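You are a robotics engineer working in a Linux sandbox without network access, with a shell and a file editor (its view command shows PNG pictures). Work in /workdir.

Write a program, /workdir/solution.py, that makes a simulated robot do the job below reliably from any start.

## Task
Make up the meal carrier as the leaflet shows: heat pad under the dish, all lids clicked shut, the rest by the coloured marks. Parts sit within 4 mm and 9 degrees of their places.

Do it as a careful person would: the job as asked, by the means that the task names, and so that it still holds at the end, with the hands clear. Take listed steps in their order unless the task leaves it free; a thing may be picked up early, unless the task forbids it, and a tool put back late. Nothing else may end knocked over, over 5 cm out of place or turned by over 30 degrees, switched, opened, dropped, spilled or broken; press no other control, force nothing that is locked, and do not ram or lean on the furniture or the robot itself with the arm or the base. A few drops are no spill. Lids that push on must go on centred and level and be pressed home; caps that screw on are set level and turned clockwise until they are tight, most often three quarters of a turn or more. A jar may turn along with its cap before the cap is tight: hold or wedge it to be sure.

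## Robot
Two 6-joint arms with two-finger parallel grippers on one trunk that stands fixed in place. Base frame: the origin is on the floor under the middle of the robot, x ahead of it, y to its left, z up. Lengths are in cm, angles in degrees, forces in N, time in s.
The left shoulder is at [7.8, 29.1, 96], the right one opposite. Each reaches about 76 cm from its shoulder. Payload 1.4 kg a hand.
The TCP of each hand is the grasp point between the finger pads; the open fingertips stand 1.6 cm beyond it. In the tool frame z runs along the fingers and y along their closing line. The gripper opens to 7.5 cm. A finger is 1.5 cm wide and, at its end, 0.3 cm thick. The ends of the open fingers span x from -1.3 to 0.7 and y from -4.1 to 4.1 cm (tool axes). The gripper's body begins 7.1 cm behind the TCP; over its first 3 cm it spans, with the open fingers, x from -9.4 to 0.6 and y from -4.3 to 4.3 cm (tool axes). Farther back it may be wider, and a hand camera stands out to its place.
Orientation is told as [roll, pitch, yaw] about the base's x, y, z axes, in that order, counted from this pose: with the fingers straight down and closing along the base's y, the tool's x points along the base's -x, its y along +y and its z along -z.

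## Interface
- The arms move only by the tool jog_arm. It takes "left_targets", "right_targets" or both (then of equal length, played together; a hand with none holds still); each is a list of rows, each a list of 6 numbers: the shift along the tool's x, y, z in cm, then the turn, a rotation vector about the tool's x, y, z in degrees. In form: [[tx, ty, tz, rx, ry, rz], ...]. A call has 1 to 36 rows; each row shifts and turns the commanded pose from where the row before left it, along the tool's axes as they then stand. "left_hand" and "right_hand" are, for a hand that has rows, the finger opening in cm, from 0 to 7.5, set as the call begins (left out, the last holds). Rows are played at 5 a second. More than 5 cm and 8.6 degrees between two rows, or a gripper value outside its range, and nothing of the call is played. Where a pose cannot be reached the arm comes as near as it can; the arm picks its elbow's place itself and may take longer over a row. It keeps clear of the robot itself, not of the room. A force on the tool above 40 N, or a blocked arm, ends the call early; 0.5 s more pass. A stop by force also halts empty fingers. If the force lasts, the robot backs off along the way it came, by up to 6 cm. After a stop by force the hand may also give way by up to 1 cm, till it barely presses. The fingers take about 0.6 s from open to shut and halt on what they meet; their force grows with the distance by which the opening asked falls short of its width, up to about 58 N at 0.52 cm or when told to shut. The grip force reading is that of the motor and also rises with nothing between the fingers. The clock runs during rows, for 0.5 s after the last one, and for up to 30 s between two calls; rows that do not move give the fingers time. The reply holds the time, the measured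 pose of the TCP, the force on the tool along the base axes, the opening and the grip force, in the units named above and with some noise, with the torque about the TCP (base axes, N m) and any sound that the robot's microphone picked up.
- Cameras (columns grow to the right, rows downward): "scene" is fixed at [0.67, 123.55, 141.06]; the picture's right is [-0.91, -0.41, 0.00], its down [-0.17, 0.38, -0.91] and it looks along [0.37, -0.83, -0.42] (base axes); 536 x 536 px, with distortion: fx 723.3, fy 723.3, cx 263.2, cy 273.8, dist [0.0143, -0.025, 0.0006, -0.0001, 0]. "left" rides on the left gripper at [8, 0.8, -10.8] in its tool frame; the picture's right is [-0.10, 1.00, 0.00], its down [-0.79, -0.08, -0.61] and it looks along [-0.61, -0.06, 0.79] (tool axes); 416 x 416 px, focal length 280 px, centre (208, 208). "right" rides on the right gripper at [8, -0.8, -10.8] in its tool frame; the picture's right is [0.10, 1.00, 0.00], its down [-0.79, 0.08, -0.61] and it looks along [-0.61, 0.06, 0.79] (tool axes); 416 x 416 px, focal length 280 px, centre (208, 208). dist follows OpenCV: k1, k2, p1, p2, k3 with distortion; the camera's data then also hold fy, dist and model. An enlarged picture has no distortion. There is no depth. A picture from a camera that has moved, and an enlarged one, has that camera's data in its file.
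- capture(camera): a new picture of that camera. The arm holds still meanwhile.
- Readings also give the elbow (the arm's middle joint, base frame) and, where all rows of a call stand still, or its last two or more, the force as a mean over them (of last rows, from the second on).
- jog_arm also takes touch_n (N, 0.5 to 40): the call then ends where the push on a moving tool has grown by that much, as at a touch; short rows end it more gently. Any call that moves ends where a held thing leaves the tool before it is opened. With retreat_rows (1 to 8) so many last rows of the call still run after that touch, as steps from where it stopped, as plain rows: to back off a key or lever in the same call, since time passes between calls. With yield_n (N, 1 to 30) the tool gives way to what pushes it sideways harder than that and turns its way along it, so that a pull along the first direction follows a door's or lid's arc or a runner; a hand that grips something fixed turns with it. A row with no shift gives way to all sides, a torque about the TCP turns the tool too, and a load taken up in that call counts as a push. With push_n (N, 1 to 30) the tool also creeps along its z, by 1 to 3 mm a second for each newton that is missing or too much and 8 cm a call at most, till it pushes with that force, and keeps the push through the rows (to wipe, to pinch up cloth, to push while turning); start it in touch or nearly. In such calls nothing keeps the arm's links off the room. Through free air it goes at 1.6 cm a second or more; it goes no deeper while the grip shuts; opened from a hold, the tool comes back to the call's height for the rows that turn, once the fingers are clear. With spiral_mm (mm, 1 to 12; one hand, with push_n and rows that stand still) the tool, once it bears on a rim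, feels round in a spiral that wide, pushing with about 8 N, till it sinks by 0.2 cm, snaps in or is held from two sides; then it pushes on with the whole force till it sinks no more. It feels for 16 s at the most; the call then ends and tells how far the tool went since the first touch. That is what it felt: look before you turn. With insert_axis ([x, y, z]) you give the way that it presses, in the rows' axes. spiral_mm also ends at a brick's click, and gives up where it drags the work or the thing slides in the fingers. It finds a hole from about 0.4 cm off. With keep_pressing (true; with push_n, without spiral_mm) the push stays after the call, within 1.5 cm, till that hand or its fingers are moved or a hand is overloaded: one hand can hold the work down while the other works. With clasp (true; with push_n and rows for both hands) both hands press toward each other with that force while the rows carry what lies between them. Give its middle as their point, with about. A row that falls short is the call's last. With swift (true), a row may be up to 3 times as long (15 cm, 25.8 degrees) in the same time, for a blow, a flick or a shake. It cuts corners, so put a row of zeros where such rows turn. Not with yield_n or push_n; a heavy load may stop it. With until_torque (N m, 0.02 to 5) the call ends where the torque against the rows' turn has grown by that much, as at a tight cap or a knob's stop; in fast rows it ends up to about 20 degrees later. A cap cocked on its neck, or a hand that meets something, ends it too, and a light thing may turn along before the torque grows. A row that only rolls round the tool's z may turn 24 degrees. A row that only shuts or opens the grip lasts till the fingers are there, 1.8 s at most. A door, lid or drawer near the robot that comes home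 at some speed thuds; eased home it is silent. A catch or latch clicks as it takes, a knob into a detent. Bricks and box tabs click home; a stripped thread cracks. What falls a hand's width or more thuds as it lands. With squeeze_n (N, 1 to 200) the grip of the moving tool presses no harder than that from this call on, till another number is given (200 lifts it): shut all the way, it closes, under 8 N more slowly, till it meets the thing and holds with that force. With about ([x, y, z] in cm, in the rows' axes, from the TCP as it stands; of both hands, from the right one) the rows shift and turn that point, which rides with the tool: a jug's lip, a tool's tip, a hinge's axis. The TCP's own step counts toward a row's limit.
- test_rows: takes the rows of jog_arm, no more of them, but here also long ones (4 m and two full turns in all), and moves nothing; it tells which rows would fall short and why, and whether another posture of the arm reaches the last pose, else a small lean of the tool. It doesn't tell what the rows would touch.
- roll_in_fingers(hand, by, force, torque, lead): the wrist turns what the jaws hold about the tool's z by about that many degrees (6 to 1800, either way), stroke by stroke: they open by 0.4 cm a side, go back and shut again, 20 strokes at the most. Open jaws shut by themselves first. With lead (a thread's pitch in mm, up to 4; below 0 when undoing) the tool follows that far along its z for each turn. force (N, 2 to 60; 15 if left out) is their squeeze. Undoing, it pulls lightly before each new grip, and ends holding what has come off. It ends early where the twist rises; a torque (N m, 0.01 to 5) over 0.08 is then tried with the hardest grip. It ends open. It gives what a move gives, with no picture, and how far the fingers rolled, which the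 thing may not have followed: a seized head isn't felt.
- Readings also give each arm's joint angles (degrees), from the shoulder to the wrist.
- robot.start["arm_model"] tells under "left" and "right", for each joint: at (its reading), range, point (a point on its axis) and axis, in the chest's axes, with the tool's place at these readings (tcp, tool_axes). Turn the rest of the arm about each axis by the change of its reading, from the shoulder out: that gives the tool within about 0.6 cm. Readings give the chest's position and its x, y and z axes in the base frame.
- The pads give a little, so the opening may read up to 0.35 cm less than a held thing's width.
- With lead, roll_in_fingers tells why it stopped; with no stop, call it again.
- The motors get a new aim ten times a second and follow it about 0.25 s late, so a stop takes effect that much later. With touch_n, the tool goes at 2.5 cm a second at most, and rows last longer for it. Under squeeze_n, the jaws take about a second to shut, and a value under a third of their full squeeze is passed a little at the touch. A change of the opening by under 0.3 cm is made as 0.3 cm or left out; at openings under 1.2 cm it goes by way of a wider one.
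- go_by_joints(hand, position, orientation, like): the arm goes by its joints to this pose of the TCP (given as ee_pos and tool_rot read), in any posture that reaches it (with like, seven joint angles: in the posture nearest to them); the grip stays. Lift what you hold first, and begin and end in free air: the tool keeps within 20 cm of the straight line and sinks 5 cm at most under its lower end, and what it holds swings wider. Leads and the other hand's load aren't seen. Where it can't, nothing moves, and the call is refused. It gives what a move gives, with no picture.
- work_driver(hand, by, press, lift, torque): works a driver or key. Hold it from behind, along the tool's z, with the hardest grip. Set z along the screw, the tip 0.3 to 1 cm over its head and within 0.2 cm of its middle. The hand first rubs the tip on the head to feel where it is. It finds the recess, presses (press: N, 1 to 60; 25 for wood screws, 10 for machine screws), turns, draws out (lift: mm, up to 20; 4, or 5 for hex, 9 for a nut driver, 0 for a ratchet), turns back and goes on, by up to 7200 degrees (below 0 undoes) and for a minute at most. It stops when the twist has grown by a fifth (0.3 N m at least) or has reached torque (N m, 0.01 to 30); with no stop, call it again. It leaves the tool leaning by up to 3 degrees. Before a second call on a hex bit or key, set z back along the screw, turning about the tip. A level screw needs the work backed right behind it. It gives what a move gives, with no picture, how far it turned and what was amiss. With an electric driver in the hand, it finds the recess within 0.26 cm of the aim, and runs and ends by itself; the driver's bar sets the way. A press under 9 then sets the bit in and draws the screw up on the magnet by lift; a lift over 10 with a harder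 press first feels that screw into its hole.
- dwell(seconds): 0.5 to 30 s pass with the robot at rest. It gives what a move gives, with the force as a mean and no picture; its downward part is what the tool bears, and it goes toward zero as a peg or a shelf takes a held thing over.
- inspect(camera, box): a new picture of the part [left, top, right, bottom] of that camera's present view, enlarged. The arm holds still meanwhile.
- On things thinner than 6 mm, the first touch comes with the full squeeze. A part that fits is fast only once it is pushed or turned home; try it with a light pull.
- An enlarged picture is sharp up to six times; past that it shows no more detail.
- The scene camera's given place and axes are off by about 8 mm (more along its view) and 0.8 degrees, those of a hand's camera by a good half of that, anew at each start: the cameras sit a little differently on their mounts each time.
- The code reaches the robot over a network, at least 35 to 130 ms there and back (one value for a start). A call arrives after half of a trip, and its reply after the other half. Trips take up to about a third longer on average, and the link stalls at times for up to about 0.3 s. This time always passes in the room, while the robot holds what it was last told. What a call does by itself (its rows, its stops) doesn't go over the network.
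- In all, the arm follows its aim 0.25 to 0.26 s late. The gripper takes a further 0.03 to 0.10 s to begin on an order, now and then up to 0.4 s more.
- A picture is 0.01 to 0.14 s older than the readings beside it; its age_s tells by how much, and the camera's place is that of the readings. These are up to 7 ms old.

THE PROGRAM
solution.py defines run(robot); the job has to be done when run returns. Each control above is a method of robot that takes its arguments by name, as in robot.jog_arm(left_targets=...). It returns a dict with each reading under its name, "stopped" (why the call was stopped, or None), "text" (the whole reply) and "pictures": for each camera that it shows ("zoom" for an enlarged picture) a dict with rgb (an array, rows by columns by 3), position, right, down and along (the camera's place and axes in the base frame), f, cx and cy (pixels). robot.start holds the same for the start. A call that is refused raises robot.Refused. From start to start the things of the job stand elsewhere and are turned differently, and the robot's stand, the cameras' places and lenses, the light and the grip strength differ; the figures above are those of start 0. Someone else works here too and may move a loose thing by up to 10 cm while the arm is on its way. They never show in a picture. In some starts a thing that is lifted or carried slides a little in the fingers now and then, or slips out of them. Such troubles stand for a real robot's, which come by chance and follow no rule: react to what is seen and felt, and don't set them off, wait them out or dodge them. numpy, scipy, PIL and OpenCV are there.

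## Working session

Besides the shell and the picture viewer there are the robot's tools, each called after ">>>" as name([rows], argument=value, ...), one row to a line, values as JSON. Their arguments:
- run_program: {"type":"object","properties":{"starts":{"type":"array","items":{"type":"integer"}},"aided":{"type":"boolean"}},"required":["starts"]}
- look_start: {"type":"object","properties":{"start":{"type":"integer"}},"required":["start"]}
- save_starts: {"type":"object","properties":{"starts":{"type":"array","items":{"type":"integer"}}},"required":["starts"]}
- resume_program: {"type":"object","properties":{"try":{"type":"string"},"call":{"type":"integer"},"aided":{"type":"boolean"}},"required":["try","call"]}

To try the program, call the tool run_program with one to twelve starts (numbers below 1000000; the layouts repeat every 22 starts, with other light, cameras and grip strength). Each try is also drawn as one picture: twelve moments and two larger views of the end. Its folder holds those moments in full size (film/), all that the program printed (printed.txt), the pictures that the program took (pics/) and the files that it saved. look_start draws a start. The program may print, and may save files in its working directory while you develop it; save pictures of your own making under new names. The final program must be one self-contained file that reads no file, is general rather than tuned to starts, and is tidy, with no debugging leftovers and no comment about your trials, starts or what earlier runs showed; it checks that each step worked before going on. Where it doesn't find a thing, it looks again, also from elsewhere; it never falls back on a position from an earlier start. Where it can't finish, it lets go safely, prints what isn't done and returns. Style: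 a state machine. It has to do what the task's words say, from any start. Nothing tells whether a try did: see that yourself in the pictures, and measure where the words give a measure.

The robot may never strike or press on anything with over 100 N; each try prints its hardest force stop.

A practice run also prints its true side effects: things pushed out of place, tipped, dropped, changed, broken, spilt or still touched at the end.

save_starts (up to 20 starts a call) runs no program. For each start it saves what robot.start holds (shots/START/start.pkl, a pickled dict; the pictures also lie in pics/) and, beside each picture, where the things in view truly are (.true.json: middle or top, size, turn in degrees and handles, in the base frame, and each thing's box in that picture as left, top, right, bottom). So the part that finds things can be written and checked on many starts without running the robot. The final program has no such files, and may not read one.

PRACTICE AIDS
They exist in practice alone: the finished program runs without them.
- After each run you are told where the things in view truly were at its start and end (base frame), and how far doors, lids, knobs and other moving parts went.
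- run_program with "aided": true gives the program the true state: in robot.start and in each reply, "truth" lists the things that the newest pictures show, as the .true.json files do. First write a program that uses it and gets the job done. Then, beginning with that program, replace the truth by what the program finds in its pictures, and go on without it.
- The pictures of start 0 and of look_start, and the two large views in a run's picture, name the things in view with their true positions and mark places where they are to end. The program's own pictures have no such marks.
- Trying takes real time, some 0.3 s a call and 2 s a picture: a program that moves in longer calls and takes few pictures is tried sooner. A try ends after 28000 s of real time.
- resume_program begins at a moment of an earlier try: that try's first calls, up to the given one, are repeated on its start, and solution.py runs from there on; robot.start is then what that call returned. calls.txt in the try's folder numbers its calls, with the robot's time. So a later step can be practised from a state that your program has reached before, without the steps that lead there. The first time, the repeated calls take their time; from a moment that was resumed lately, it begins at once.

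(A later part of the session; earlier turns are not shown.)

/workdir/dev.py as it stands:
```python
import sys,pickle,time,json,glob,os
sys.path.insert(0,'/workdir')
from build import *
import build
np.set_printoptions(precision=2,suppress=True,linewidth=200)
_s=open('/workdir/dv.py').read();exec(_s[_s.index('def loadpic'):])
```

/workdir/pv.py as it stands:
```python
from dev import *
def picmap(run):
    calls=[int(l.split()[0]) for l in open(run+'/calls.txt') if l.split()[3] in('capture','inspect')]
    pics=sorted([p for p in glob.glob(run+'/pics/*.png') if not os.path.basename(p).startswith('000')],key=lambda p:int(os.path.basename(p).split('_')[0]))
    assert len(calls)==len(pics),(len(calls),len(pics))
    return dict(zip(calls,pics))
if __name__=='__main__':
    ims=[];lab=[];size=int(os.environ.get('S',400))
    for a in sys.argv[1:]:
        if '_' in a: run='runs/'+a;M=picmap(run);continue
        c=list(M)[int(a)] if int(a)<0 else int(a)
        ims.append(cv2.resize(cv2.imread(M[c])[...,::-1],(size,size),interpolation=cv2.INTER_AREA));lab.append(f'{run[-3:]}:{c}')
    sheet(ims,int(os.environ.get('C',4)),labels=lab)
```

>>> run_program(starts=[136,137,138,139,140,141,142,143,144,145,146,147])

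```text
start 136: the program ran to its end; ended at 1174 s after 663 calls; force stops 0; side effects: none; picture: runs/046_start136/film.png
truly, at the start (base frame, cm): meal carrier middle [48.2, 16.0, 77.8], turned -91.0 degrees; heat pad middle [60.3, 43.7, 77.2], turned -91.0 degrees; dinner dish middle [39.6, 44.1, 78.7], turned -91.0 degrees; finger roll middle [58.7, 56.1, 78.4], turned -91.0 degrees; easy grip fork middle [43.3, 58.8, 77.4], turned -1.0 degrees; easy grip spoon middle [43.2, 53.6, 77.4], turned -1.0 degrees; soup pot middle [45.4, -17.0, 78.9], turned -91.0 degrees; pea pot middle [45.3, -25.3, 78.9], turned -91.0 degrees; custard pot middle [45.5, -8.7, 78.9], turned -91.0 degrees; feeding cup middle [53.6, -25.4, 80.4], turned -91.0 degrees; drinking straw middle [61.0, -26.2, 83.1], turned -91.0 degrees; butter portion middle [53.0, -8.1, 77.3], turned -91.0 degrees; jam portion middle [59.8, -8.2, 77.3], turned -91.0 degrees; little salt pot middle [56.9, -12.3, 78.6], turned -91.0 degrees; little pepper pot middle [61.0, -15.4, 78.6], turned -91.0 degrees; diet peg middle [61.1, -20.7, 78.3], turned -91.0 degrees
truly, at the end (base frame, cm): meal carrier middle [48.2, 16.0, 77.8], turned -91.0 degrees; dinner dish middle [47.5, 26.1, 80.5], turned -91.0 degrees; finger roll middle [47.3, 15.2, 80.4], turned -91.0 degrees; easy grip fork middle [38.7, 24.9, 79.8], turned -90.0 degrees; easy grip spoon middle [38.5, 7.2, 79.8], turned -90.0 degrees; soup pot middle [57.3, 29.3, 79.9], turned -43.0 degrees; pea pot middle [57.2, 21.1, 79.9], turned -44.0 degrees; custard pot middle [57.1, 12.9, 79.9], turned -68.0 degrees; feeding cup middle [57.0, 3.4, 81.0], turned -63.0 degrees; drinking straw middle [57.0, 3.4, 84.2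], turned -61.0 degrees; butter portion middle [50.0, 7.7, 79.7], turned -70.0 degrees; jam portion middle [44.4, 7.9, 79.7], turned -91.0 degrees; little salt pot middle [51.0, 1.2, 80.2], turned -110.0 degrees; little pepper pot middle [47.3, 1.3, 80.2], turned -61.0 degrees; diet peg middle [43.3, 1.3, 79.7], turned -59.0 degrees; dish lid middle [47.5, 26.1, 83.6], turned -91.0 degrees
The carrier is made up.

start 137: the program ran to its end; ended at 1080 s after 599 calls; force stops 0; side effects: none; picture: runs/046_start137/film.png
truly, at the start (base frame, cm): meal carrier middle [48.2, 8.9, 77.8], turned -91.0 degrees; heat pad middle [60.3, 36.6, 77.2], turned -91.0 degrees; dinner dish middle [39.6, 37.1, 78.7], turned -91.0 degrees; finger roll middle [58.7, 49.0, 78.4], turned -91.0 degrees; easy grip fork middle [43.2, 51.7, 77.4], turned -1.0 degrees; easy grip spoon middle [43.2, 46.5, 77.4], turned -1.0 degrees; soup pot middle [45.4, -24.1, 78.9], turned -91.0 degrees; pea pot middle [45.3, -32.4, 78.9], turned -91.0 degrees; custard pot middle [45.5, -15.8, 78.9], turned -91.0 degrees; feeding cup middle [53.6, -32.5, 80.4], turned -91.0 degrees; drinking straw middle [61.0, -33.2, 83.1], turned -91.0 degrees; butter portion middle [53.0, -15.2, 77.3], turned -91.0 degrees; jam portion middle [59.8, -15.2, 77.3], turned -91.0 degrees; little salt pot middle [56.9, -19.4, 78.6], turned -91.0 degrees; little pepper pot middle [61.0, -22.4, 78.6], turned -91.0 degrees; diet peg middle [61.1, -27.7, 78.3], turned -91.0 degrees
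truly, at the end (base frame, cm): meal carrier middle [48.2, 8.9, 77.8], turned -91.0 degrees; dinner dish middle [47.5, 19.1, 80.5], turned -91.0 degrees; finger roll middle [47.3, 8.2, 80.4], turned -91.0 degrees; easy grip fork middle [38.8, 17.6, 79.8], turned -90.0 degrees; easy grip spoon middle [38.5, 0.2, 79.8], turned -90.0 degrees; soup pot middle [57.4, 22.3, 79.9], turned -62.0 degrees; pea pot middle [57.2, 14.2, 79.9], turned -34.0 degrees; custard pot middle [57.0, 5.9, 79.9], turned -63.0 degrees; feeding cup middle [57.0, -3.6, 81.0], turned -59.0 degrees; drinking straw middle [57.0, -3.7, 84.3], turned -59.0 degrees; butter portion middle [50.0, 0.8, 79.7], turned -101.0 degrees; jam portion middle [44.4, 0.9, 79.7], turned -96.0 degrees; little salt pot middle [51.1, -5.8, 80.2], turned -109.0 degrees; little pepper pot middle [47.3, -5.8, 80.2], turned -74.0 degrees; diet peg middle [43.3, -5.8, 79.7], turned -82.0 degrees; dish lid middle [47.5, 19.1, 83.6], turned 89.0 degrees
The carrier is made up.

start 138: the program ran to its end; ended at 1234 s after 686 calls; force stops 0; side effects: none; picture: runs/046_start138/film.png
truly, at the start (base frame, cm): meal carrier middle [51.8, 5.4, 77.8], turned -91.0 degrees; heat pad middle [63.8, 33.1, 77.2], turned -91.0 degrees; dinner dish middle [43.1, 33.5, 78.7], turned -91.0 degrees; finger roll middle [62.3, 45.5, 78.4], turned -91.0 degrees; easy grip fork middle [46.8, 48.2, 77.4], turned -1.0 degrees; easy grip spoon middle [46.7, 43.0, 77.4], turned -1.0 degrees; soup pot middle [48.9, -27.6, 78.9], turned -91.0 degrees; pea pot middle [48.8, -35.9, 78.9], turned -91.0 degrees; custard pot middle [49.0, -19.3, 78.9], turned -91.0 degrees; feeding cup middle [57.1, -36.0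, 80.4], turned -91.0 degrees; drinking straw middle [64.5, -36.8, 83.1], turned -91.0 degrees; butter portion middle [56.5, -18.7, 77.3], turned -91.0 degrees; jam portion middle [63.3, -18.8, 77.3], turned -91.0 degrees; little salt pot middle [60.4, -23.0, 78.6], turned -91.0 degrees; little pepper pot middle [64.6, -26.0, 78.6], turned -91.0 degrees; diet peg middle [64.6, -31.3, 78.3], turned -91.0 degrees
truly, at the end (base frame, cm): meal carrier middle [51.8, 5.4, 77.8], turned -91.0 degrees; dinner dish middle [51.0, 15.6, 80.5], turned -91.0 degrees; finger roll middle [50.9, 4.6, 80.4], turned -91.0 degrees; easy grip fork middle [42.3, 14.3, 79.8], turned -89.0 degrees; easy grip spoon middle [42.0, -3.4, 79.8], turned -90.0 degrees; soup pot middle [60.8, 18.7, 79.9], turned -43.0 degrees; pea pot middle [60.8, 10.6, 79.9], turned -32.0 degrees; custard pot middle [60.6, 2.3, 79.9], turned -51.0 degrees; feeding cup middle [60.5, -7.2, 81.0], turned -69.0 degrees; drinking straw middle [60.5, -7.2, 84.2], turned -59.0 degrees; butter portion middle [53.6, -2.8, 79.7], turned -99.0 degrees; jam portion middle [48.0, -2.7, 79.7], turned -87.0 degrees; little salt pot middle [54.7, -9.5, 80.2], turned -101.0 degrees; little pepper pot middle [50.9, -9.4, 80.2], turned -68.0 degrees; diet peg middle [46.8, -9.3, 79.7], turned -80.0 degrees; dish lid middle [51.0, 15.6, 83.6], turned 89.0 degrees
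The carrier is made up.

start 139: the program ran to its end; ended at 1223 s after 684 calls; force stops 0; side effects: none; picture: runs/046_start139/film.png
truly, at the start (base frame, cm): meal carrier middle [48.2, 8.9, 77.8], turned -91.0 degrees; heat pad middle [60.3, 36.6, 77.2], turned -91.0 degrees; dinner dish middle [39.6, 37.1, 78.7], turned -91.0 degrees; finger roll middle [58.7, 49.0, 78.4], turned -91.0 degrees; easy grip fork middle [43.2, 51.7, 77.4], turned -1.0 degrees; easy grip spoon middle [43.2, 46.5, 77.4], turned -1.0 degrees; soup pot middle [45.4, -24.1, 78.9], turned -91.0 degrees; pea pot middle [45.3, -32.4, 78.9], turned -91.0 degrees; custard pot middle [45.5, -15.8, 78.9], turned -91.0 degrees; feeding cup middle [53.6, -32.5, 80.4], turned -91.0 degrees; drinking straw middle [61.0, -33.2, 83.1], turned -91.0 degrees; butter portion middle [53.0, -15.2, 77.3], turned -91.0 degrees; jam portion middle [59.8, -15.2, 77.3], turned -91.0 degrees; little salt pot middle [56.9, -19.4, 78.6], turned -91.0 degrees; little pepper pot middle [61.0, -22.4, 78.6], turned -91.0 degrees; diet peg middle [61.1, -27.7, 78.3], turned -91.0 degrees
truly, at the end (base frame, cm): meal carrier middle [48.2, 8.9, 77.8], turned -91.0 degrees; dinner dish middle [47.5, 19.2, 80.5], turned -91.0 degrees; finger roll middle [47.3, 8.3, 80.4], turned -91.0 degrees; easy grip fork middle [38.8, 17.8, 79.8], turned -90.0 degrees; easy grip spoon middle [38.4, 0.2, 79.8], turned -91.0 degrees; soup pot middle [57.2, 22.3, 79.9], turned -34.0 degrees; pea pot middle [57.2, 14.1, 79.9], turned -24.0 degrees; custard pot middle [57.1, 6.0, 79.9], turned -50.0 degrees; feeding cup middle [57.0, -3.6, 81.0], turned -70.0 degrees; drinking straw middle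 [57.1, -3.6, 84.3], turned -58.0 degrees; butter portion middle [50.1, 0.7, 79.7], turned -87.0 degrees; jam portion middle [44.4, 0.8, 79.7], turned -100.0 degrees; little salt pot middle [51.1, -5.8, 80.2], turned -86.0 degrees; little pepper pot middle [47.4, -5.8, 80.2], turned -71.0 degrees; diet peg middle [43.3, -5.8, 79.7], turned -80.0 degrees; dish lid middle [47.5, 19.2, 83.6], turned 89.0 degrees
The carrier is made up.

start 140: the program ran to its end; ended at 1255 s after 703 calls; force stops 0; side effects: none; picture: runs/046_start140/film.png
truly, at the start (base frame, cm): meal carrier middle [51.8, 5.4, 77.8], turned -91.0 degrees; heat pad middle [63.8, 33.1, 77.2], turned -91.0 degrees; dinner dish middle [43.1, 33.5, 78.7], turned -91.0 degrees; finger roll middle [62.2, 45.5, 78.4], turned -91.0 degrees; easy grip fork middle [46.8, 48.2, 77.4], turned -1.0 degrees; easy grip spoon middle [46.7, 43.0, 77.4], turned -1.0 degrees; soup pot middle [48.9, -27.6, 78.9], turned -91.0 degrees; pea pot middle [48.8, -35.9, 78.9], turned -91.0 degrees; custard pot middle [49.0, -19.3, 78.9], turned -91.0 degrees; feeding cup middle [57.1, -36.0, 80.4], turned -91.0 degrees; drinking straw middle [64.5, -36.8, 83.1], turned -91.0 degrees; butter portion middle [56.5, -18.7, 77.3], turned -91.0 degrees; jam portion middle [63.3, -18.8, 77.3], turned -91.0 degrees; little salt pot middle [60.4, -22.9, 78.6], turned -91.0 degrees; little pepper pot middle [64.6, -26.0, 78.6], turned -91.0 degrees; diet peg middle [64.6, -31.3, 78.3], turned -91.0 degrees
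truly, at the end (base frame, cm): meal carrier middle [51.8, 5.4, 77.8], turned -91.0 degrees; dinner dish middle [51.1, 15.7, 80.5], turned -91.0 degrees; finger roll middle [50.8, 4.6, 80.4], turned -91.0 degrees; easy grip fork middle [42.3, 14.2, 79.8], turned -91.0 degrees; easy grip spoon middle [42.0, -3.4, 79.8], turned -90.0 degrees; soup pot middle [60.7, 18.8, 79.9], turned -37.0 degrees; pea pot middle [60.8, 10.5, 79.9], turned -42.0 degrees; custard pot middle [60.7, 2.4, 79.9], turned -52.0 degrees; feeding cup middle [60.6, -7.2, 81.0], turned -59.0 degrees; drinking straw middle [60.6, -7.1, 84.2], turned -66.0 degrees; butter portion middle [53.6, -2.8, 79.7], turned -96.0 degrees; jam portion middle [48.0, -2.7, 79.7], turned -102.0 degrees; little salt pot middle [54.6, -9.3, 80.2], turned -103.0 degrees; little pepper pot middle [50.8, -9.3, 80.2], turned -73.0 degrees; diet peg middle [46.8, -9.3, 79.7], turned -64.0 degrees; dish lid middle [51.1, 15.7, 83.6], turned 89.0 degrees
The carrier is made up.

start 141: the program ran to its end; ended at 1192 s after 633 calls; force stops 0; side effects: none; picture: runs/046_start141/film.png
truly, at the start (base frame, cm): meal carrier middle [48.2, 8.9, 77.8], turned -91.0 degrees; heat pad middle [60.3, 36.6, 77.2], turned -91.0 degrees; dinner dish middle [39.6, 37.0, 78.7], turned -91.0 degrees; finger roll middle [58.7, 49.0, 78.4], turned -91.0 degrees; easy grip fork middle [43.3, 51.7, 77.4], turned -1.0 degrees; easy grip spoon middle [43.2, 46.5, 77.4], turned -1.0 degrees; soup pot middle [45.4, -24.1, 78.9], turned -91.0 degrees; pea pot middle [45.3, -32.4, 78.9], turned -91.0 degrees; custard pot middle [45.5, -15.8, 78.9], turned -91.0 degrees; feeding cup middle [53.6, -32.5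, 80.4], turned -91.0 degrees; drinking straw middle [61.0, -33.3, 83.1], turned -91.0 degrees; butter portion middle [53.0, -15.2, 77.3], turned -91.0 degrees; jam portion middle [59.8, -15.3, 77.3], turned -91.0 degrees; little salt pot middle [56.9, -19.4, 78.6], turned -91.0 degrees; little pepper pot middle [61.0, -22.5, 78.6], turned -91.0 degrees; diet peg middle [61.1, -27.8, 78.3], turned -91.0 degrees
truly, at the end (base frame, cm): meal carrier middle [48.2, 8.9, 77.8], turned -91.0 degrees; dinner dish middle [47.5, 19.3, 80.5], turned -91.0 degrees; finger roll middle [46.4, 7.2, 80.7], turned 99.0 degrees; easy grip fork middle [43.3, 51.7, 77.4], turned -1.0 degrees; easy grip spoon middle [43.2, 46.5, 77.4], turned -1.0 degrees; soup pot middle [57.3, 22.3, 79.9], turned -29.0 degrees; pea pot middle [57.2, 14.1, 79.9], turned -27.0 degrees; custard pot middle [57.2, 5.9, 79.9], turned -61.0 degrees; feeding cup middle [57.0, -3.6, 81.0], turned -61.0 degrees; drinking straw middle [56.9, -3.6, 84.3], turned -46.0 degrees; butter portion middle [49.8, 0.7, 79.7], turned -93.0 degrees; jam portion middle [44.5, 0.8, 79.7], turned -88.0 degrees; little salt pot middle [56.9, -19.4, 78.6], turned -91.0 degrees; little pepper pot middle [61.0, -22.5, 78.6], turned -91.0 degrees; diet peg middle [61.1, -27.8, 78.3], turned -91.0 degrees; dish lid middle [47.5, 19.3, 83.6], turned 89.0 degrees
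Stopped: the roll could not be put in.
Not done: roll, peg, pepper, salt, spoon, fork.

start 142: the program ran to its end; ended at 1221 s after 664 calls; force stops 0; side effects: none; picture: runs/046_start142/film.png
truly, at the start (base frame, cm): meal carrier middle [51.8, 5.4, 77.8], turned -91.0 degrees; heat pad middle [63.8, 33.1, 77.2], turned -91.0 degrees; dinner dish middle [43.1, 33.5, 78.7], turned -91.0 degrees; finger roll middle [62.3, 45.5, 78.4], turned -91.0 degrees; easy grip fork middle [46.8, 48.2, 77.4], turned -1.0 degrees; easy grip spoon middle [46.7, 43.0, 77.4], turned -1.0 degrees; soup pot middle [48.9, -27.6, 78.9], turned -91.0 degrees; pea pot middle [48.8, -35.9, 78.9], turned -91.0 degrees; custard pot middle [49.0, -19.3, 78.9], turned -91.0 degrees; feeding cup middle [57.1, -36.0, 80.4], turned -91.0 degrees; drinking straw middle [64.5, -36.8, 83.1], turned -91.0 degrees; butter portion middle [56.5, -18.7, 77.3], turned -91.0 degrees; jam portion middle [63.3, -18.8, 77.3], turned -91.0 degrees; little salt pot middle [60.4, -23.0, 78.6], turned -91.0 degrees; little pepper pot middle [64.6, -26.0, 78.6], turned -91.0 degrees; diet peg middle [64.6, -31.3, 78.3], turned -91.0 degrees
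truly, at the end (base frame, cm): meal carrier middle [51.8, 5.4, 77.8], turned -91.0 degrees; heat pad middle [50.8, 15.6, 77.4], turned 89.0 degrees; dinner dish middle [51.1, 15.5, 80.5], turned -91.0 degrees; finger roll middle [50.9, 4.7, 80.4], turned -89.0 degrees; easy grip fork middle [42.4, 14.3, 79.8], turned -90.0 degrees; easy grip spoon middle [42.1, -3.3, 79.8], turned -90.0 degrees; soup pot middle [60.9, 18.7, 79.9], turned -16.0 degrees; pea pot middle [60.7, 10.6, 79.9], turned -40.0 degrees; custard pot middle [60.7, 2.2, 79.9], turned -57.0 degrees; feeding cup middle [60.6, -7.2, 81.0], turned -58.0 degrees; drinking straw middle [60.6, -7.1, 84.2], turned -67.0 degrees; butter portion middle [53.6, -2.8, 79.7], turned -100.0 degrees; jam portion middle [48.0, -2.7, 79.7], turned -100.0 degrees; little salt pot middle [54.7, -9.4, 80.2], turned -82.0 degrees; little pepper pot middle [50.9, -9.4, 80.2], turned -76.0 degrees; diet peg middle [46.8, -9.3, 79.7], turned -73.0 degrees
The carrier is made up.

start 143: the program ran to its end; ended at 1244 s after 681 calls; force stops 0; side effects: none; picture: runs/046_start143/film.png
truly, at the start (base frame, cm): meal carrier middle [48.2, 8.9, 77.8], turned -91.0 degrees; heat pad middle [60.3, 36.6, 77.2], turned -91.0 degrees; dinner dish middle [39.6, 37.1, 78.7], turned -91.0 degrees; finger roll middle [58.7, 49.0, 78.4], turned -91.0 degrees; easy grip fork middle [43.2, 51.7, 77.4], turned -1.0 degrees; easy grip spoon middle [43.2, 46.5, 77.4], turned -1.0 degrees; soup pot middle [45.4, -24.1, 78.9], turned -91.0 degrees; pea pot middle [45.3, -32.4, 78.9], turned -91.0 degrees; custard pot middle [45.5, -15.8, 78.9], turned -91.0 degrees; feeding cup middle [53.6, -32.5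, 80.4], turned -91.0 degrees; drinking straw middle [61.0, -33.2, 83.1], turned -91.0 degrees; butter portion middle [53.0, -15.2, 77.3], turned -91.0 degrees; jam portion middle [59.8, -15.2, 77.3], turned -91.0 degrees; little salt pot middle [56.9, -19.4, 78.6], turned -91.0 degrees; little pepper pot middle [61.0, -22.4, 78.6], turned -91.0 degrees; diet peg middle [61.1, -27.7, 78.3], turned -91.0 degrees
truly, at the end (base frame, cm): meal carrier middle [48.2, 8.9, 77.8], turned -91.0 degrees; dinner dish middle [47.4, 19.4, 80.5], turned -91.0 degrees; finger roll middle [47.3, 8.2, 80.4], turned -91.0 degrees; easy grip fork middle [38.6, 17.8, 79.8], turned -90.0 degrees; easy grip spoon middle [38.3, 0.2, 79.8], turned -92.0 degrees; soup pot middle [57.1, 22.4, 79.9], turned -119.0 degrees; pea pot middle [57.2, 14.2, 79.9], turned -30.0 degrees; custard pot middle [57.0, 6.0, 79.9], turned -66.0 degrees; feeding cup middle [57.0, -3.6, 81.0], turned -53.0 degrees; drinking straw middle [57.0, -3.6, 84.2], turned -54.0 degrees; butter portion middle [50.0, 0.7, 79.7], turned -89.0 degrees; jam portion middle [44.3, 0.7, 79.7], turned -99.0 degrees; little salt pot middle [51.0, -5.8, 80.2], turned -96.0 degrees; little pepper pot middle [47.3, -5.8, 80.2], turned -51.0 degrees; diet peg middle [43.2, -5.7, 79.7], turned -67.0 degrees; dish lid middle [47.4, 19.4, 83.6], turned 89.0 degrees
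The carrier is made up.

start 144: the program ran to its end; ended at 1177 s after 653 calls; force stops 0; side effects: none; picture: runs/046_start144/film.png
truly, at the start (base frame, cm): meal carrier middle [51.8, 5.4, 77.8], turned -91.0 degrees; heat pad middle [63.8, 33.1, 77.2], turned -91.0 degrees; dinner dish middle [43.1, 33.5, 78.7], turned -91.0 degrees; finger roll middle [62.2, 45.5, 78.4], turned -91.0 degrees; easy grip fork middle [46.8, 48.2, 77.4], turned -1.0 degrees; easy grip spoon middle [46.7, 43.0, 77.4], turned -1.0 degrees; soup pot middle [48.9, -27.6, 78.9], turned -91.0 degrees; pea pot middle [48.8, -35.9, 78.9], turned -91.0 degrees; custard pot middle [49.0, -19.3, 78.9], turned -91.0 degrees; feeding cup middle [57.1, -36.0, 80.4], turned -91.0 degrees; drinking straw middle [64.5, -36.8, 83.1], turned -91.0 degrees; butter portion middle [56.5, -18.7, 77.3], turned -91.0 degrees; jam portion middle [63.3, -18.8, 77.3], turned -91.0 degrees; little salt pot middle [60.4, -22.9, 78.6], turned -91.0 degrees; little pepper pot middle [64.6, -26.0, 78.6], turned -91.0 degrees; diet peg middle [64.6, -31.3, 78.3], turned -91.0 degrees
truly, at the end (base frame, cm): meal carrier middle [51.8, 5.4, 77.8], turned -91.0 degrees; dinner dish middle [51.0, 15.5, 80.5], turned -91.0 degrees; finger roll middle [50.9, 4.7, 80.4], turned -91.0 degrees; easy grip fork middle [42.3, 14.4, 79.8], turned -90.0 degrees; easy grip spoon middle [42.0, -3.3, 79.8], turned -91.0 degrees; soup pot middle [60.9, 18.9, 79.9], turned -34.0 degrees; pea pot middle [60.8, 10.6, 79.9], turned -43.0 degrees; custard pot middle [60.6, 2.3, 79.9], turned -53.0 degrees; feeding cup middle [60.5, -7.2, 81.0], turned -62.0 degrees; drinking straw middle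 [60.6, -7.2, 84.2], turned -66.0 degrees; butter portion middle [53.5, -2.8, 79.7], turned -94.0 degrees; jam portion middle [48.0, -2.7, 79.7], turned -101.0 degrees; little salt pot middle [54.6, -9.3, 80.2], turned -105.0 degrees; little pepper pot middle [50.8, -9.4, 80.2], turned -74.0 degrees; diet peg middle [46.9, -9.4, 79.7], turned -70.0 degrees; dish lid middle [51.0, 15.5, 83.6], turned 89.0 degrees
The carrier is made up.

start 145: the program ran to its end; ended at 1188 s after 647 calls; force stops 0; side effects: none; picture: runs/046_start145/film.png
truly, at the start (base frame, cm): meal carrier middle [48.2, 8.9, 77.8], turned -91.0 degrees; heat pad middle [60.3, 36.6, 77.2], turned -91.0 degrees; dinner dish middle [39.6, 37.0, 78.7], turned -91.0 degrees; finger roll middle [58.7, 49.0, 78.4], turned -91.0 degrees; easy grip fork middle [43.3, 51.7, 77.4], turned -1.0 degrees; easy grip spoon middle [43.2, 46.5, 77.4], turned -1.0 degrees; soup pot middle [45.4, -24.1, 78.9], turned -91.0 degrees; pea pot middle [45.3, -32.4, 78.9], turned -91.0 degrees; custard pot middle [45.5, -15.8, 78.9], turned -91.0 degrees; feeding cup middle [53.6, -32.5, 80.4], turned -91.0 degrees; drinking straw middle [61.0, -33.3, 83.1], turned -91.0 degrees; butter portion middle [53.0, -15.2, 77.3], turned -91.0 degrees; jam portion middle [59.8, -15.3, 77.3], turned -91.0 degrees; little salt pot middle [56.9, -19.4, 78.6], turned -91.0 degrees; little pepper pot middle [61.0, -22.5, 78.6], turned -91.0 degrees; diet peg middle [61.1, -27.8, 78.3], turned -91.0 degrees
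truly, at the end (base frame, cm): meal carrier middle [48.2, 8.9, 77.8], turned -91.0 degrees; dinner dish middle [47.5, 19.1, 80.5], turned -91.0 degrees; finger roll middle [47.4, 8.2, 80.4], turned -91.0 degrees; easy grip fork middle [38.9, 17.8, 79.8], turned -89.0 degrees; easy grip spoon middle [38.5, 0.2, 79.8], turned -89.0 degrees; soup pot middle [57.3, 22.2, 79.9], turned -27.0 degrees; pea pot middle [57.2, 14.0, 79.9], turned -27.0 degrees; custard pot middle [57.1, 5.8, 79.9], turned -63.0 degrees; feeding cup middle [56.9, -3.6, 81.0], turned -55.0 degrees; drinking straw middle [56.9, -3.6, 84.2], turned -61.0 degrees; butter portion middle [50.0, 0.8, 79.7], turned -110.0 degrees; jam portion middle [44.4, 0.8, 79.7], turned -103.0 degrees; little salt pot middle [51.1, -5.9, 80.2], turned -97.0 degrees; little pepper pot middle [47.3, -5.8, 80.2], turned -56.0 degrees; diet peg middle [43.3, -5.8, 79.7], turned -53.0 degrees; dish lid middle [47.5, 19.1, 83.6], turned 89.0 degrees
The carrier is made up.

start 146: the program ran to its end; ended at 1292 s after 752 calls; force stops 0; side effects: none; picture: runs/046_start146/film.png
truly, at the start (base frame, cm): meal carrier middle [51.8, 5.4, 77.8], turned -91.0 degrees; heat pad middle [63.8, 33.1, 77.2], turned -91.0 degrees; dinner dish middle [43.1, 33.5, 78.7], turned -91.0 degrees; finger roll middle [62.3, 45.5, 78.4], turned -91.0 degrees; easy grip fork middle [46.8, 48.2, 77.4], turned -1.0 degrees; easy grip spoon middle [46.7, 43.0, 77.4], turned -1.0 degrees; soup pot middle [48.9, -27.6, 78.9], turned -91.0 degrees; pea pot middle [48.8, -35.9, 78.9], turned -91.0 degrees; custard pot middle [49.0, -19.3, 78.9], turned -91.0 degrees; feeding cup middle [57.1, -36.0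, 80.4], turned -91.0 degrees; drinking straw middle [64.5, -36.8, 83.1], turned -91.0 degrees; butter portion middle [56.5, -18.7, 77.3], turned -91.0 degrees; jam portion middle [63.3, -18.8, 77.3], turned -91.0 degrees; little salt pot middle [60.4, -23.0, 78.6], turned -91.0 degrees; little pepper pot middle [64.6, -26.0, 78.6], turned -91.0 degrees; diet peg middle [64.6, -31.3, 78.3], turned -91.0 degrees
truly, at the end (base frame, cm): meal carrier middle [51.8, 5.4, 77.8], turned -91.0 degrees; dinner dish middle [51.0, 15.6, 80.5], turned -91.0 degrees; finger roll middle [50.8, 4.6, 80.4], turned -91.0 degrees; easy grip fork middle [42.3, 14.2, 79.8], turned -90.0 degrees; easy grip spoon middle [42.1, -3.4, 79.8], turned -90.0 degrees; soup pot middle [60.9, 18.8, 79.9], turned -20.0 degrees; pea pot middle [60.8, 10.6, 79.9], turned -30.0 degrees; custard pot middle [60.4, 2.4, 79.9], turned -82.0 degrees; feeding cup middle [60.6, -7.2, 81.0], turned -60.0 degrees; drinking straw middle [60.5, -7.2, 84.2], turned -56.0 degrees; butter portion middle [53.6, -2.8, 79.7], turned -99.0 degrees; jam portion middle [48.0, -2.7, 79.7], turned -100.0 degrees; little salt pot middle [54.7, -9.4, 80.2], turned -95.0 degrees; little pepper pot middle [50.8, -9.3, 80.2], turned -60.0 degrees; diet peg middle [46.8, -9.4, 79.7], turned -62.0 degrees; dish lid middle [51.0, 15.6, 83.6], turned 89.0 degrees
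The carrier is made up.

start 147: the program ran to its end; ended at 1097 s after 619 calls; force stops 0; side effects: none; picture: runs/046_start147/film.png
truly, at the start (base frame, cm): meal carrier middle [48.2, 8.9, 77.8], turned -91.0 degrees; heat pad middle [60.3, 36.6, 77.2], turned -91.0 degrees; dinner dish middle [39.6, 37.1, 78.7], turned -91.0 degrees; finger roll middle [58.7, 49.0, 78.4], turned -91.0 degrees; easy grip fork middle [43.2, 51.7, 77.4], turned -1.0 degrees; easy grip spoon middle [43.2, 46.5, 77.4], turned -1.0 degrees; soup pot middle [45.4, -24.1, 78.9], turned -91.0 degrees; pea pot middle [45.3, -32.4, 78.9], turned -91.0 degrees; custard pot middle [45.5, -15.8, 78.9], turned -91.0 degrees; feeding cup middle [53.6, -32.5, 80.4], turned -91.0 degrees; drinking straw middle [61.0, -33.2, 83.1], turned -91.0 degrees; butter portion middle [53.0, -15.2, 77.3], turned -91.0 degrees; jam portion middle [59.8, -15.2, 77.3], turned -91.0 degrees; little salt pot middle [56.9, -19.4, 78.6], turned -91.0 degrees; little pepper pot middle [61.0, -22.4, 78.6], turned -91.0 degrees; diet peg middle [61.1, -27.7, 78.3], turned -91.0 degrees
truly, at the end (base frame, cm): meal carrier middle [48.2, 8.9, 77.8], turned -91.0 degrees; heat pad middle [47.4, 19.3, 77.4], turned 88.0 degrees; dinner dish middle [47.5, 19.1, 80.5], turned -91.0 degrees; finger roll middle [47.3, 8.3, 80.4], turned -91.0 degrees; easy grip fork middle [38.8, 17.7, 79.8], turned -90.0 degrees; easy grip spoon middle [38.7, 0.1, 79.8], turned -90.0 degrees; soup pot middle [57.3, 22.3, 79.9], turned -122.0 degrees; pea pot middle [57.2, 14.2, 79.9], turned -36.0 degrees; custard pot middle [57.0, 6.0, 79.9], turned -48.0 degrees; feeding cup middle [57.0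, -3.6, 81.0], turned -56.0 degrees; drinking straw middle [57.0, -3.6, 84.2], turned -56.0 degrees; butter portion middle [50.1, 0.7, 79.7], turned -98.0 degrees; jam portion middle [44.4, 0.8, 79.7], turned -100.0 degrees; little salt pot middle [51.0, -5.8, 80.2], turned -96.0 degrees; little pepper pot middle [47.3, -5.9, 80.2], turned -62.0 degrees; diet peg middle [43.2, -5.8, 79.7], turned -66.0 degrees
The carrier is made up.
```

```bash
cd /workdir; cmp solution.py final_046.py && echo same; grep -n go_by_joints runs/046_*/calls.txt; sed -n 440,640p runs/046_start141/calls.txt | awk '{printf "%s:%d:%s ", $1,$2,substr($4,1,3)}'
```

```text
same
runs/046_start141/calls.txt:526:526 967.6 s go_by_joints
runs/046_start141/calls.txt:581:581 1087.2 s go_by_joints
runs/046_start143/calls.txt:110:110 229.6 s go_by_joints
440:827:jog 441:828:jog 442:830:jog 443:832:jog 444:832:cap 445:832:ins 446:833:jog 447:835:jog 448:836:jog 449:838:jog 450:839:jog 451:841:jog 452:843:jog 453:845:jog 454:847:jog 455:850:jog 456:852:jog 457:855:jog 458:857:jog 459:859:jog 460:860:jog 461:863:jog 462:863:cap 463:863:ins 464:869:jog 465:869:cap 466:872:jog 467:873:jog 468:875:jog 469:876:jog 470:878:jog 471:878:cap 472:883:jog 473:883:cap 474:883:ins 475:886:jog 476:887:jog 477:887:cap 478:887:ins 479:889:jog 480:890:jog 481:892:jog 482:894:jog 483:895:jog 484:897:jog 485:898:cap 486:898:ins 487:903:jog 488:903:cap 489:905:jog 490:907:jog 491:908:jog 492:910:jog 493:910:cap 494:914:jog 495:914:cap 496:915:ins 497:917:jog 498:918:jog 499:920:jog 500:920:cap 501:920:ins 502:922:jog 503:923:jog 504:924:jog 505:926:jog 506:927:jog 507:929:jog 508:931:jog 509:932:jog 510:934:jog 511:934:cap 512:935:ins 513:941:jog 514:946:jog 515:946:cap 516:949:jog 517:950:jog 518:952:jog 519:954:jog 520:955:jog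 521:957:jog 522:957:cap 523:964:jog 524:965:jog 525:966:jog 526:967:go_ 527:968:jog 528:970:jog 529:971:jog 530:974:jog 531:976:jog 532:977:cap 533:980:jog 534:980:cap 535:983:jog 536:983:cap 537:995:jog 538:995:cap 539:998:jog 540:998:cap 541:1002:jog 542:1002:cap 543:1014:jog 544:1014:cap 545:1017:jog 546:1017:cap 547:1020:jog 548:1020:cap 549:1031:jog 550:1036:jog 551:1036:cap 552:1039:jog 553:1039:cap 554:1043:jog 555:1043:cap 556:1048:jog 557:1048:cap 558:1051:jog 559:1051:cap 560:1055:jog 561:1056:jog 562:1058:jog 563:1059:jog 564:1061:jog 565:1062:jog 566:1063:jog 567:1065:jog 568:1066:jog 569:1068:jog 570:1069:jog 571:1070:jog 572:1072:jog 573:1074:jog 574:1076:jog 575:1077:jog 576:1078:jog 577:1080:jog 578:1080:cap 579:1084:jog 580:1086:jog 581:1087:go_ 582:1088:jog 583:1090:jog 584:1091:jog 585:1094:jog 586:1100:jog 587:1104:jog 588:1104:cap 589:1107:jog 590:1107:cap 591:1111:jog 592:1111:cap 593:1116:jog 594:1116:cap 595:1119:jog 596:1120:cap 597:1122:jog 598:1123:cap 599:1126:jog 600:1126:cap 601:1132:jog 602:1132:cap 603:1135:jog 604:1135:cap 605:1138:jog 606:1138:cap 607:1141:jog 608:1141:cap 609:1147:jog 610:1147:cap 611:1150:jog 612:1150:cap 613:1153:jog 614:1153:cap 615:1156:jog 616:1156:cap 617:1162:jog 618:1162:cap 619:1165:jog 620:1165:cap 621:1168:jog 622:1168:cap 623:1171:jog 624:1171:cap 625:1177:jog 626:1177:cap 627:1180:jog 628:1180:cap 629:1183:jog 630:1183:cap 631:1187:jog 632:1187:cap 633:1192:jog 
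```

View /workdir/runs/046_start141/film.png

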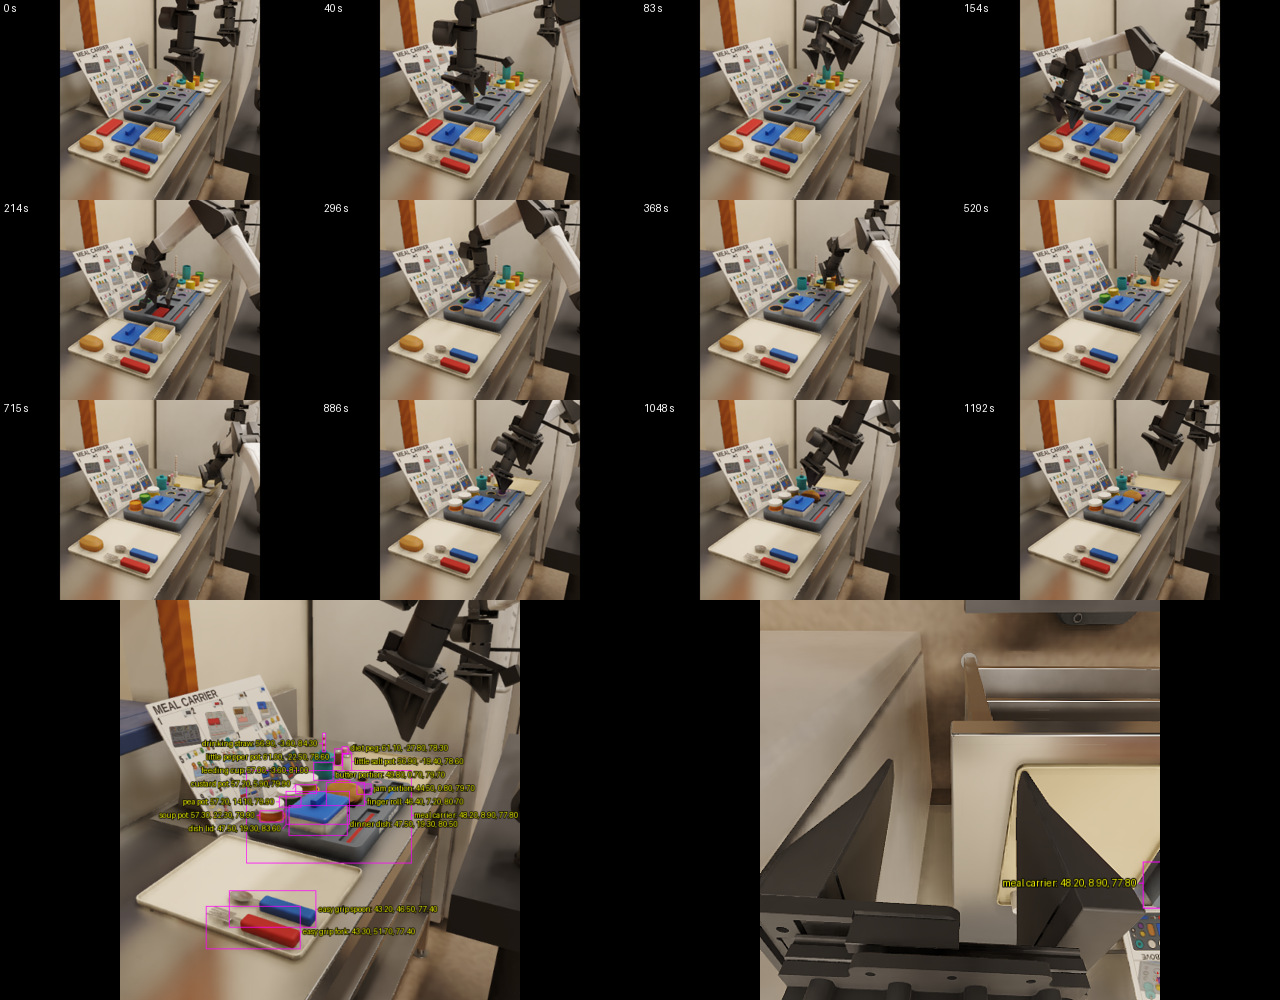

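```bash
cd /workdir && S=330 C=5 python3 pv.py 046_start141 522 532 538 544 548 551 553 559 578 588 590 594 596 602 610
```

```text
(no output)
```

View /workdir/pics/m.png

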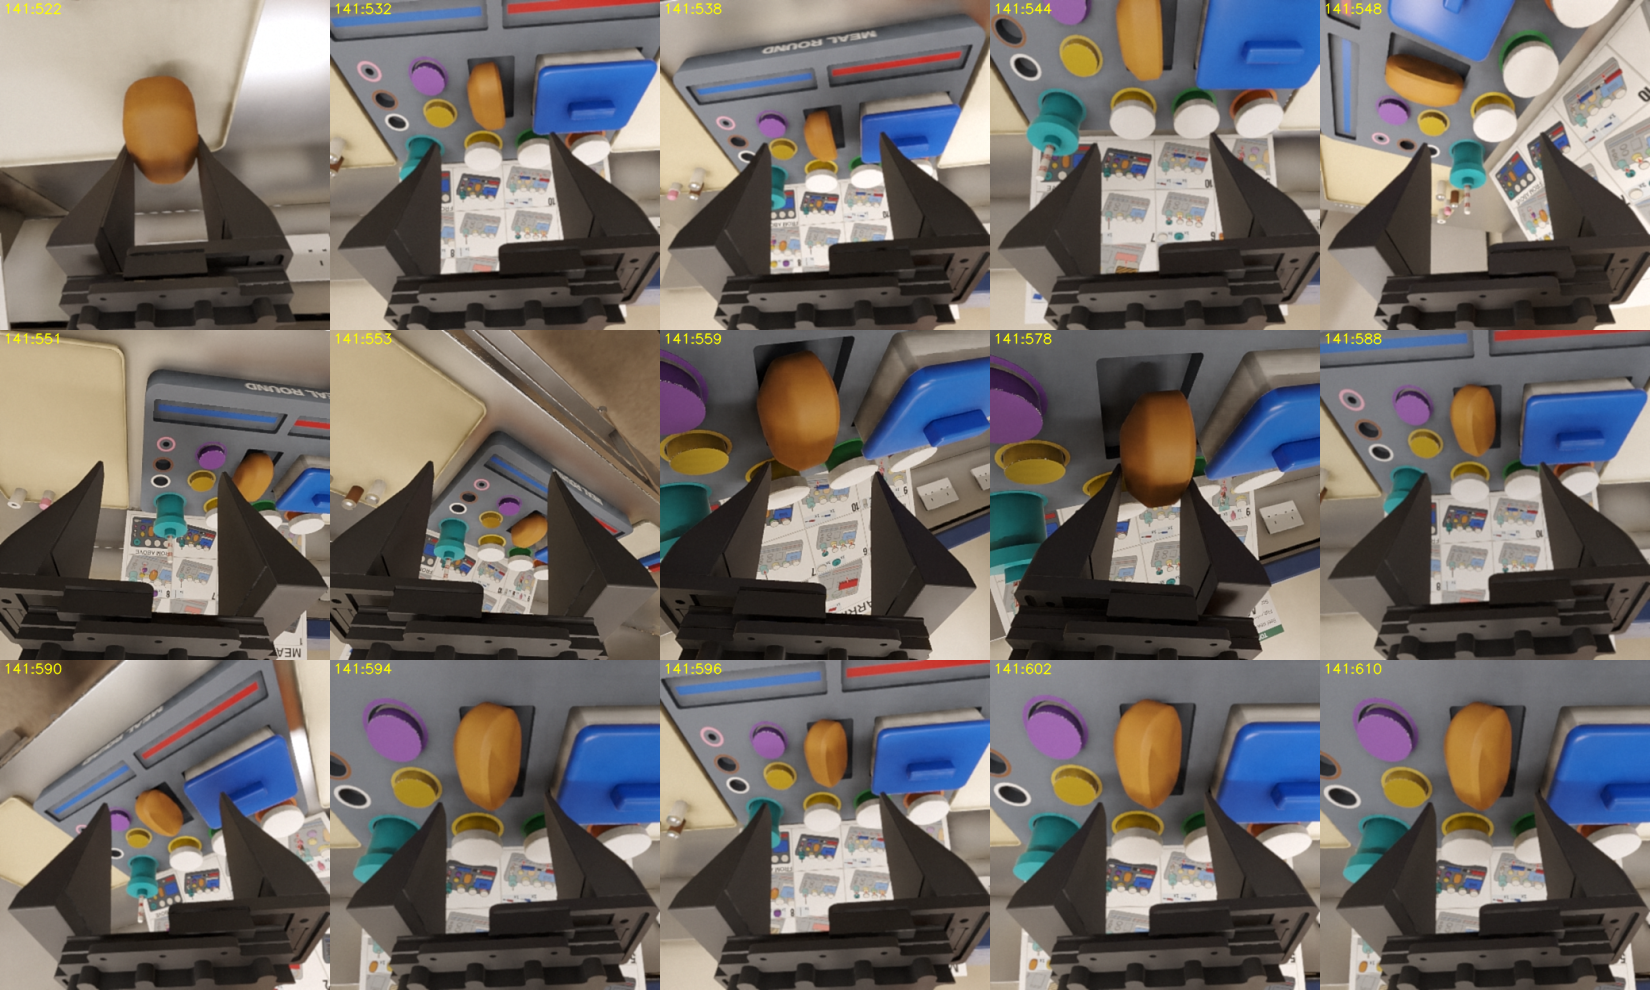

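```bash
cd /workdir && cat src/g_plan.py; sed -n '/^class Loaf/,/^class /p' src/b_shapes.py; sed -n '/^class Thing/,/^class Hold/p' src/b_shapes.py; grep -n -A8 "^OBLONG_POCKETS" src/b_shapes.py
```

```text
# ---------------------------------------------------------------- planning

@lru_cache(maxsize=None)
def hand_cloud(opening):
    """Balls (x, y, z, radius) that cover the hand, in the tool frame."""
    balls = []
    for z in np.r_[1.6:-2:-0.45, -2.5:-7:-0.8]:
        back, front, thick = (np.interp(-z, -FINGER_CUTS[:, 0], FINGER_CUTS[:, k]) for k in (1, 2, 3))
        for x in np.linspace(back, front, int((front - back) / 0.8) + 2):
            balls += [(x, side * (opening / 2 + y), z, 0.05 * max(-z, 0)) for side in (1, -1) for y in (0, thick)]
    rail = max(4.3, opening / 2 + 2.6)
    for x in np.linspace(-9.9, 0.9, 9):
        balls += [(x, y, -6.8, 0.6) for y in np.linspace(-rail, rail, 9)] + [(x, y, -9, 0.6) for y in (-rail, rail)]
    balls += [(-4.4, 0, z, 4.2) for z in range(-12, -24, -3)]
    balls += [(x, 0, -12.9, 2.2) for x in (1, 3, 5, 7)] + [(9.2, y, -12.4, 2.1) for y in (-0.9, 0.9)]
    return np.array(balls)


def thing_cloud(thing, pose):
    """Balls that cover a thing which has the given pose."""
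    rims = [np.linspace(solid.corners[:52:3], solid.corners[-52::3], int(solid.high - solid.low) + 2)
            for solid in thing.solids if not isinstance(solid, Loaf)] or [thing.solids[0].corners[::5]]
    points = apply(pose, np.vstack([rim.reshape(-1, 3) for rim in rims]))
    return np.c_[points, np.zeros(len(points))]


def gaps(balls, pose, things):
    """How far the balls, carried by the pose, are from the table and from each solid near them."""
    points, radii = apply(pose, balls[:, :3]), balls[:, 3]
    result = [np.min(points[:, 2] - radii) - TABLE]
    for thing in things:
        near = np.linalg.norm(points - thing.pose[:3, 3], axis=1) - radii < thing.bound + 2
        if near.any():
            local = apply(inverse(thing.pose), points[near])
            result += [np.min(solid.distance(local) - radii[near]) for solid in thing.solids]
    return np.array(result)


SLIDE = 1.0  # room for a load that slides down in the fingers


def route(arm, goal, things, load=None):
    """The lowest clear way of the hand and its load to the goal: up, across and down."""
    start, balls = arm.tool, hand_cloud(round(arm.width + 0.4, 1))
    if load is not None:
        sunk = load - np.r_[SLIDE * start[2, :3], 0]
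        balls = np.vstack([balls, load, sunk])
    for level in np.arange(min(start[2, 3], goal[2, 3], 22), 24, 1.5):
        first, last = (shift(z=max(level - pose[2, 3], 0)) @ pose for pose in (start, goal))
        across = arm.path(first, last, 3.0)
        ends = [arm.nearest(first)] + across
        probes = ends + [(a + b) / 2 for a, b in zip(ends, across)]
        if all(gaps(balls, arm.tool_at(q), things).min() > 1.3 for q in probes):
            break
    up = arm.path(start, first, 2.0) if first[2, 3] > start[2, 3] + 0.1 else []
    down = arm.path(last, goal, 2.0) if last[2, 3] > goal[2, 3] + 0.1 else []
    return up + across + down


TIP = shift(0.3, 0, 1.6)
OUT_OF_REACH = 1000  # the cost from which on a move is not made


class Grip:
    """The TCP's pose on a part, with the cost of its oddities. A twist turns the part as the fingers shut."""

    def __init__(self, hold, yaw, tilt, best_tilt, twist=0, lean=0, slide=0):
        self.hold, self.twist, self.lean = hold, twist, lean
        height = hold.height + 0.36 * math.sin(math.radians(tilt)) + 0.015 * abs(lean)
        place = apply(turn("z", yaw), (slide, 0, height)) + (*hold.at, 0)
        self.pose = hand_pose(place, yaw - twist, tilt, lean) @ inverse(TIP)
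        self.settled = hand_pose(place, yaw, tilt, lean) @ inverse(TIP)
        self.opening = min(hold.width / math.cos(math.radians(twist)) + 0.04 * abs(twist) + 1.7, OPEN - 0.1)
        self.cost = ((tilt - best_tilt) / 45) ** 2 + (twist / 12) ** 2 + abs(lean) / 10 + abs(slide) / 8


def grips(part, source, target):
    """The grips to choose from. A toppled part is taken from near its top to stand it up, else from above."""
    best_tilts = (110, -70) if is_toppled(target) else (55,) if is_toppled(source) else (20,)
    for hold, best_tilt in itertools.product(part.holds, best_tilts):
        past_axis = is_toppled(source) * np.sign(best_tilt) * min(hold.width / 2 - 0.45, 0.4)
        for yaw, tilt in itertools.product(hold.yaws or (0,), range(best_tilt - 20, best_tilt + 26, 5)):
            yield Grip(hold, yaw, tilt, best_tilt, slide=past_axis)
            if hold.slide and tilt >= best_tilt:
                for twist, lean in itertools.product(range(-25, 26, 5), (-8, 0, 8)):
                    yield Grip(hold, yaw, tilt, best_tilt, twist, lean, hold.slide)


def turns(part):
    """The turns after which the part looks the same."""
    return [turn("z", yaw) for yaw in range(0, 360, part.period or 10)]


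def pose_cost(arm, tool, opening, things, depth):
    """How awkward a pose of the hand is: near the end of its reach, twisted, or close to things.
    Where a part goes in by some depth, the arm has to be well bent to move finely."""
    q = arm.solve(tool, 1)
    margins = arm.kin.margin(q), arm.kin.margin(arm.solve(shift(z=depth + 3 if depth else 5) @ tool, 1))
    margin = min(margins)
    if margin < 2:
        return 2 * OUT_OF_REACH - sum(margins)
    crowding = np.exp(-np.maximum(gaps(hand_cloud(round(opening, 1)), tool, things), -2) / 0.3).sum()
    crowding += math.exp((16 - np.linalg.norm((tool - arm.base @ arm.partner.rest)[:2, 3])) / 2.5)
    stretch = math.exp((34 + arm.kin.straight - q[ELBOW]) / 6) if depth else 0
    return 1.5 * math.exp(-margin / 7) + (q[4] / 60) ** 2 + (q[5] / 200) ** 2 + 2 * crowding + stretch


def best_turn(arm, part, pose, grip_pose, opening, things, depth=0):
    """Of the part's like poses, the one that suits the hand best, with its cost."""
    things = [thing for thing in things if np.linalg.norm(thing.pose[:2, 3] - pose[:2, 3]) < thing.bound + 22]
    outward = pose[:2, 3] - (arm.base @ arm.kin.shoulder)[:2, 3]
    options = [(math.inf, pose)]
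    for like in turns(part):
        tool = pose @ like @ grip_pose
        if (tool[1, 1] * outward[0] - tool[0, 1] * outward[1]) / np.linalg.norm(outward) > -0.5:
            options.append((pose_cost(arm, tool, opening, things, depth), pose @ like))
    return min(options, key=lambda option: option[0])


class Transfer:
    """The best way for one arm to take a part from one pose to another."""

    def __init__(self, arm, part, source, target, things, depth):
        self.arm, self.target, self.cost = arm, target, OUT_OF_REACH
        self.depth, self.entry = depth, min(depth, part.entry)
        standing = copy.copy(part)
        standing.pose = source
        for grip in sorted(grips(part, source, target), key=lambda grip: grip.cost):
            if grip.cost > self.cost:
                break
            take, _ = best_turn(arm, part, source, grip.pose, grip.opening, things + [standing])
            if grip.cost + take < self.cost:
                put, _ = best_turn(arm, part, target, grip.settled, grip.hold.width + 0.8, things, depth)
                if grip.cost + take + put < self.cost:
                    self.cost, self.grip = grip.cost + take + put, grip

class Loaf(Solid):
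    """A solid that is rounded all over: upright sides under a dome."""

    def __init__(self, colour, half_x, half_y):
        super().__init__(colour, [(0, half_x, half_y, half_y), (4, half_x, half_y, half_y)])
        around = np.radians(np.arange(0, 360, 9))
        x, y = (np.sign(wave) * np.abs(wave) ** 0.72 for wave in (np.cos(around), np.sin(around)))
        dome = [(4.25 - 1.78 * girth ** 2.5, 0.985 * girth) for girth in np.linspace(1, 0.1, 7)]
        self.corners = np.vstack([np.c_[half_x * girth * x, half_y * girth * y, np.full(len(x), z)]
                                  for z, girth in [(0, 0.82), (0.6, 1)] + dome])


class Basin(Solid):
class Thing:
    """Solids and lines with a pose. It looks the same after a turn by its period (0 stands for round),
    and much the same after a shift by one of its aliases. Its tint is the solid whose colour is searched for."""

    def __init__(self, name, solids, lines=(), period=0, tint=None):
        self.name, self.solids, self.lines, self.period = name, solids, list(lines), period
        self.height = max([solid.high for solid in solids], default=0)
        self.bound = max([np.linalg.norm(solid.corners, axis=1).max() for solid in solids], default=0)
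        self.tint = tint or (solids[0] if solids else None)
        self.colours = [self.tint.colour] if self.tint and self.tint.colour else []
        self.pose = self.head = None
        self.least_merit, self.aliases = 0.04, [np.eye(4)]

    @cached_property
    def spots(self):
        """Points within the thing that show its colour from every side."""
        solid = self.tint
        box = np.mgrid[-1:1:5j, -1:1:5j, -1:1:3j].reshape(3, -1).T
        points = solid.middle + box * [0.85 * solid.half_x, 0.85 * solid.half_y, 0.35 * (solid.high - solid.low)]
        return points[solid.distance(points) < -0.02][::2]

    def shows(self, view):
        """How well each pixel has the thing's colours."""
        return np.max([view.likeness(colour) for colour in self.colours], axis=0)

    def distance(self, points):
        local = apply(inverse(self.pose), points)
        return np.min([solid.distance(local) for solid in self.solids], axis=0)

    def belongings(self):
        """The things that it may stick in."""
        return []


class Hold:
232:OBLONG_POCKETS = {
233-    "dish": (None, (-1.0, 10.3), 4.4, 5.9, 3.0),
234-    "roll": (None, (-1.0, -0.7), 4.45, 2.7, 1.2),
235-    "fork": (RED, (-9.7, 8.8), 1.5, 8.1, 0.8),
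236-    "spoon": (BLUE, (-9.7, -8.8), 1.5, 8.1, 0.8),
237-}
238-TABLE, TRAY_FLOOR = -3.6, -3.2
239-
240-
```

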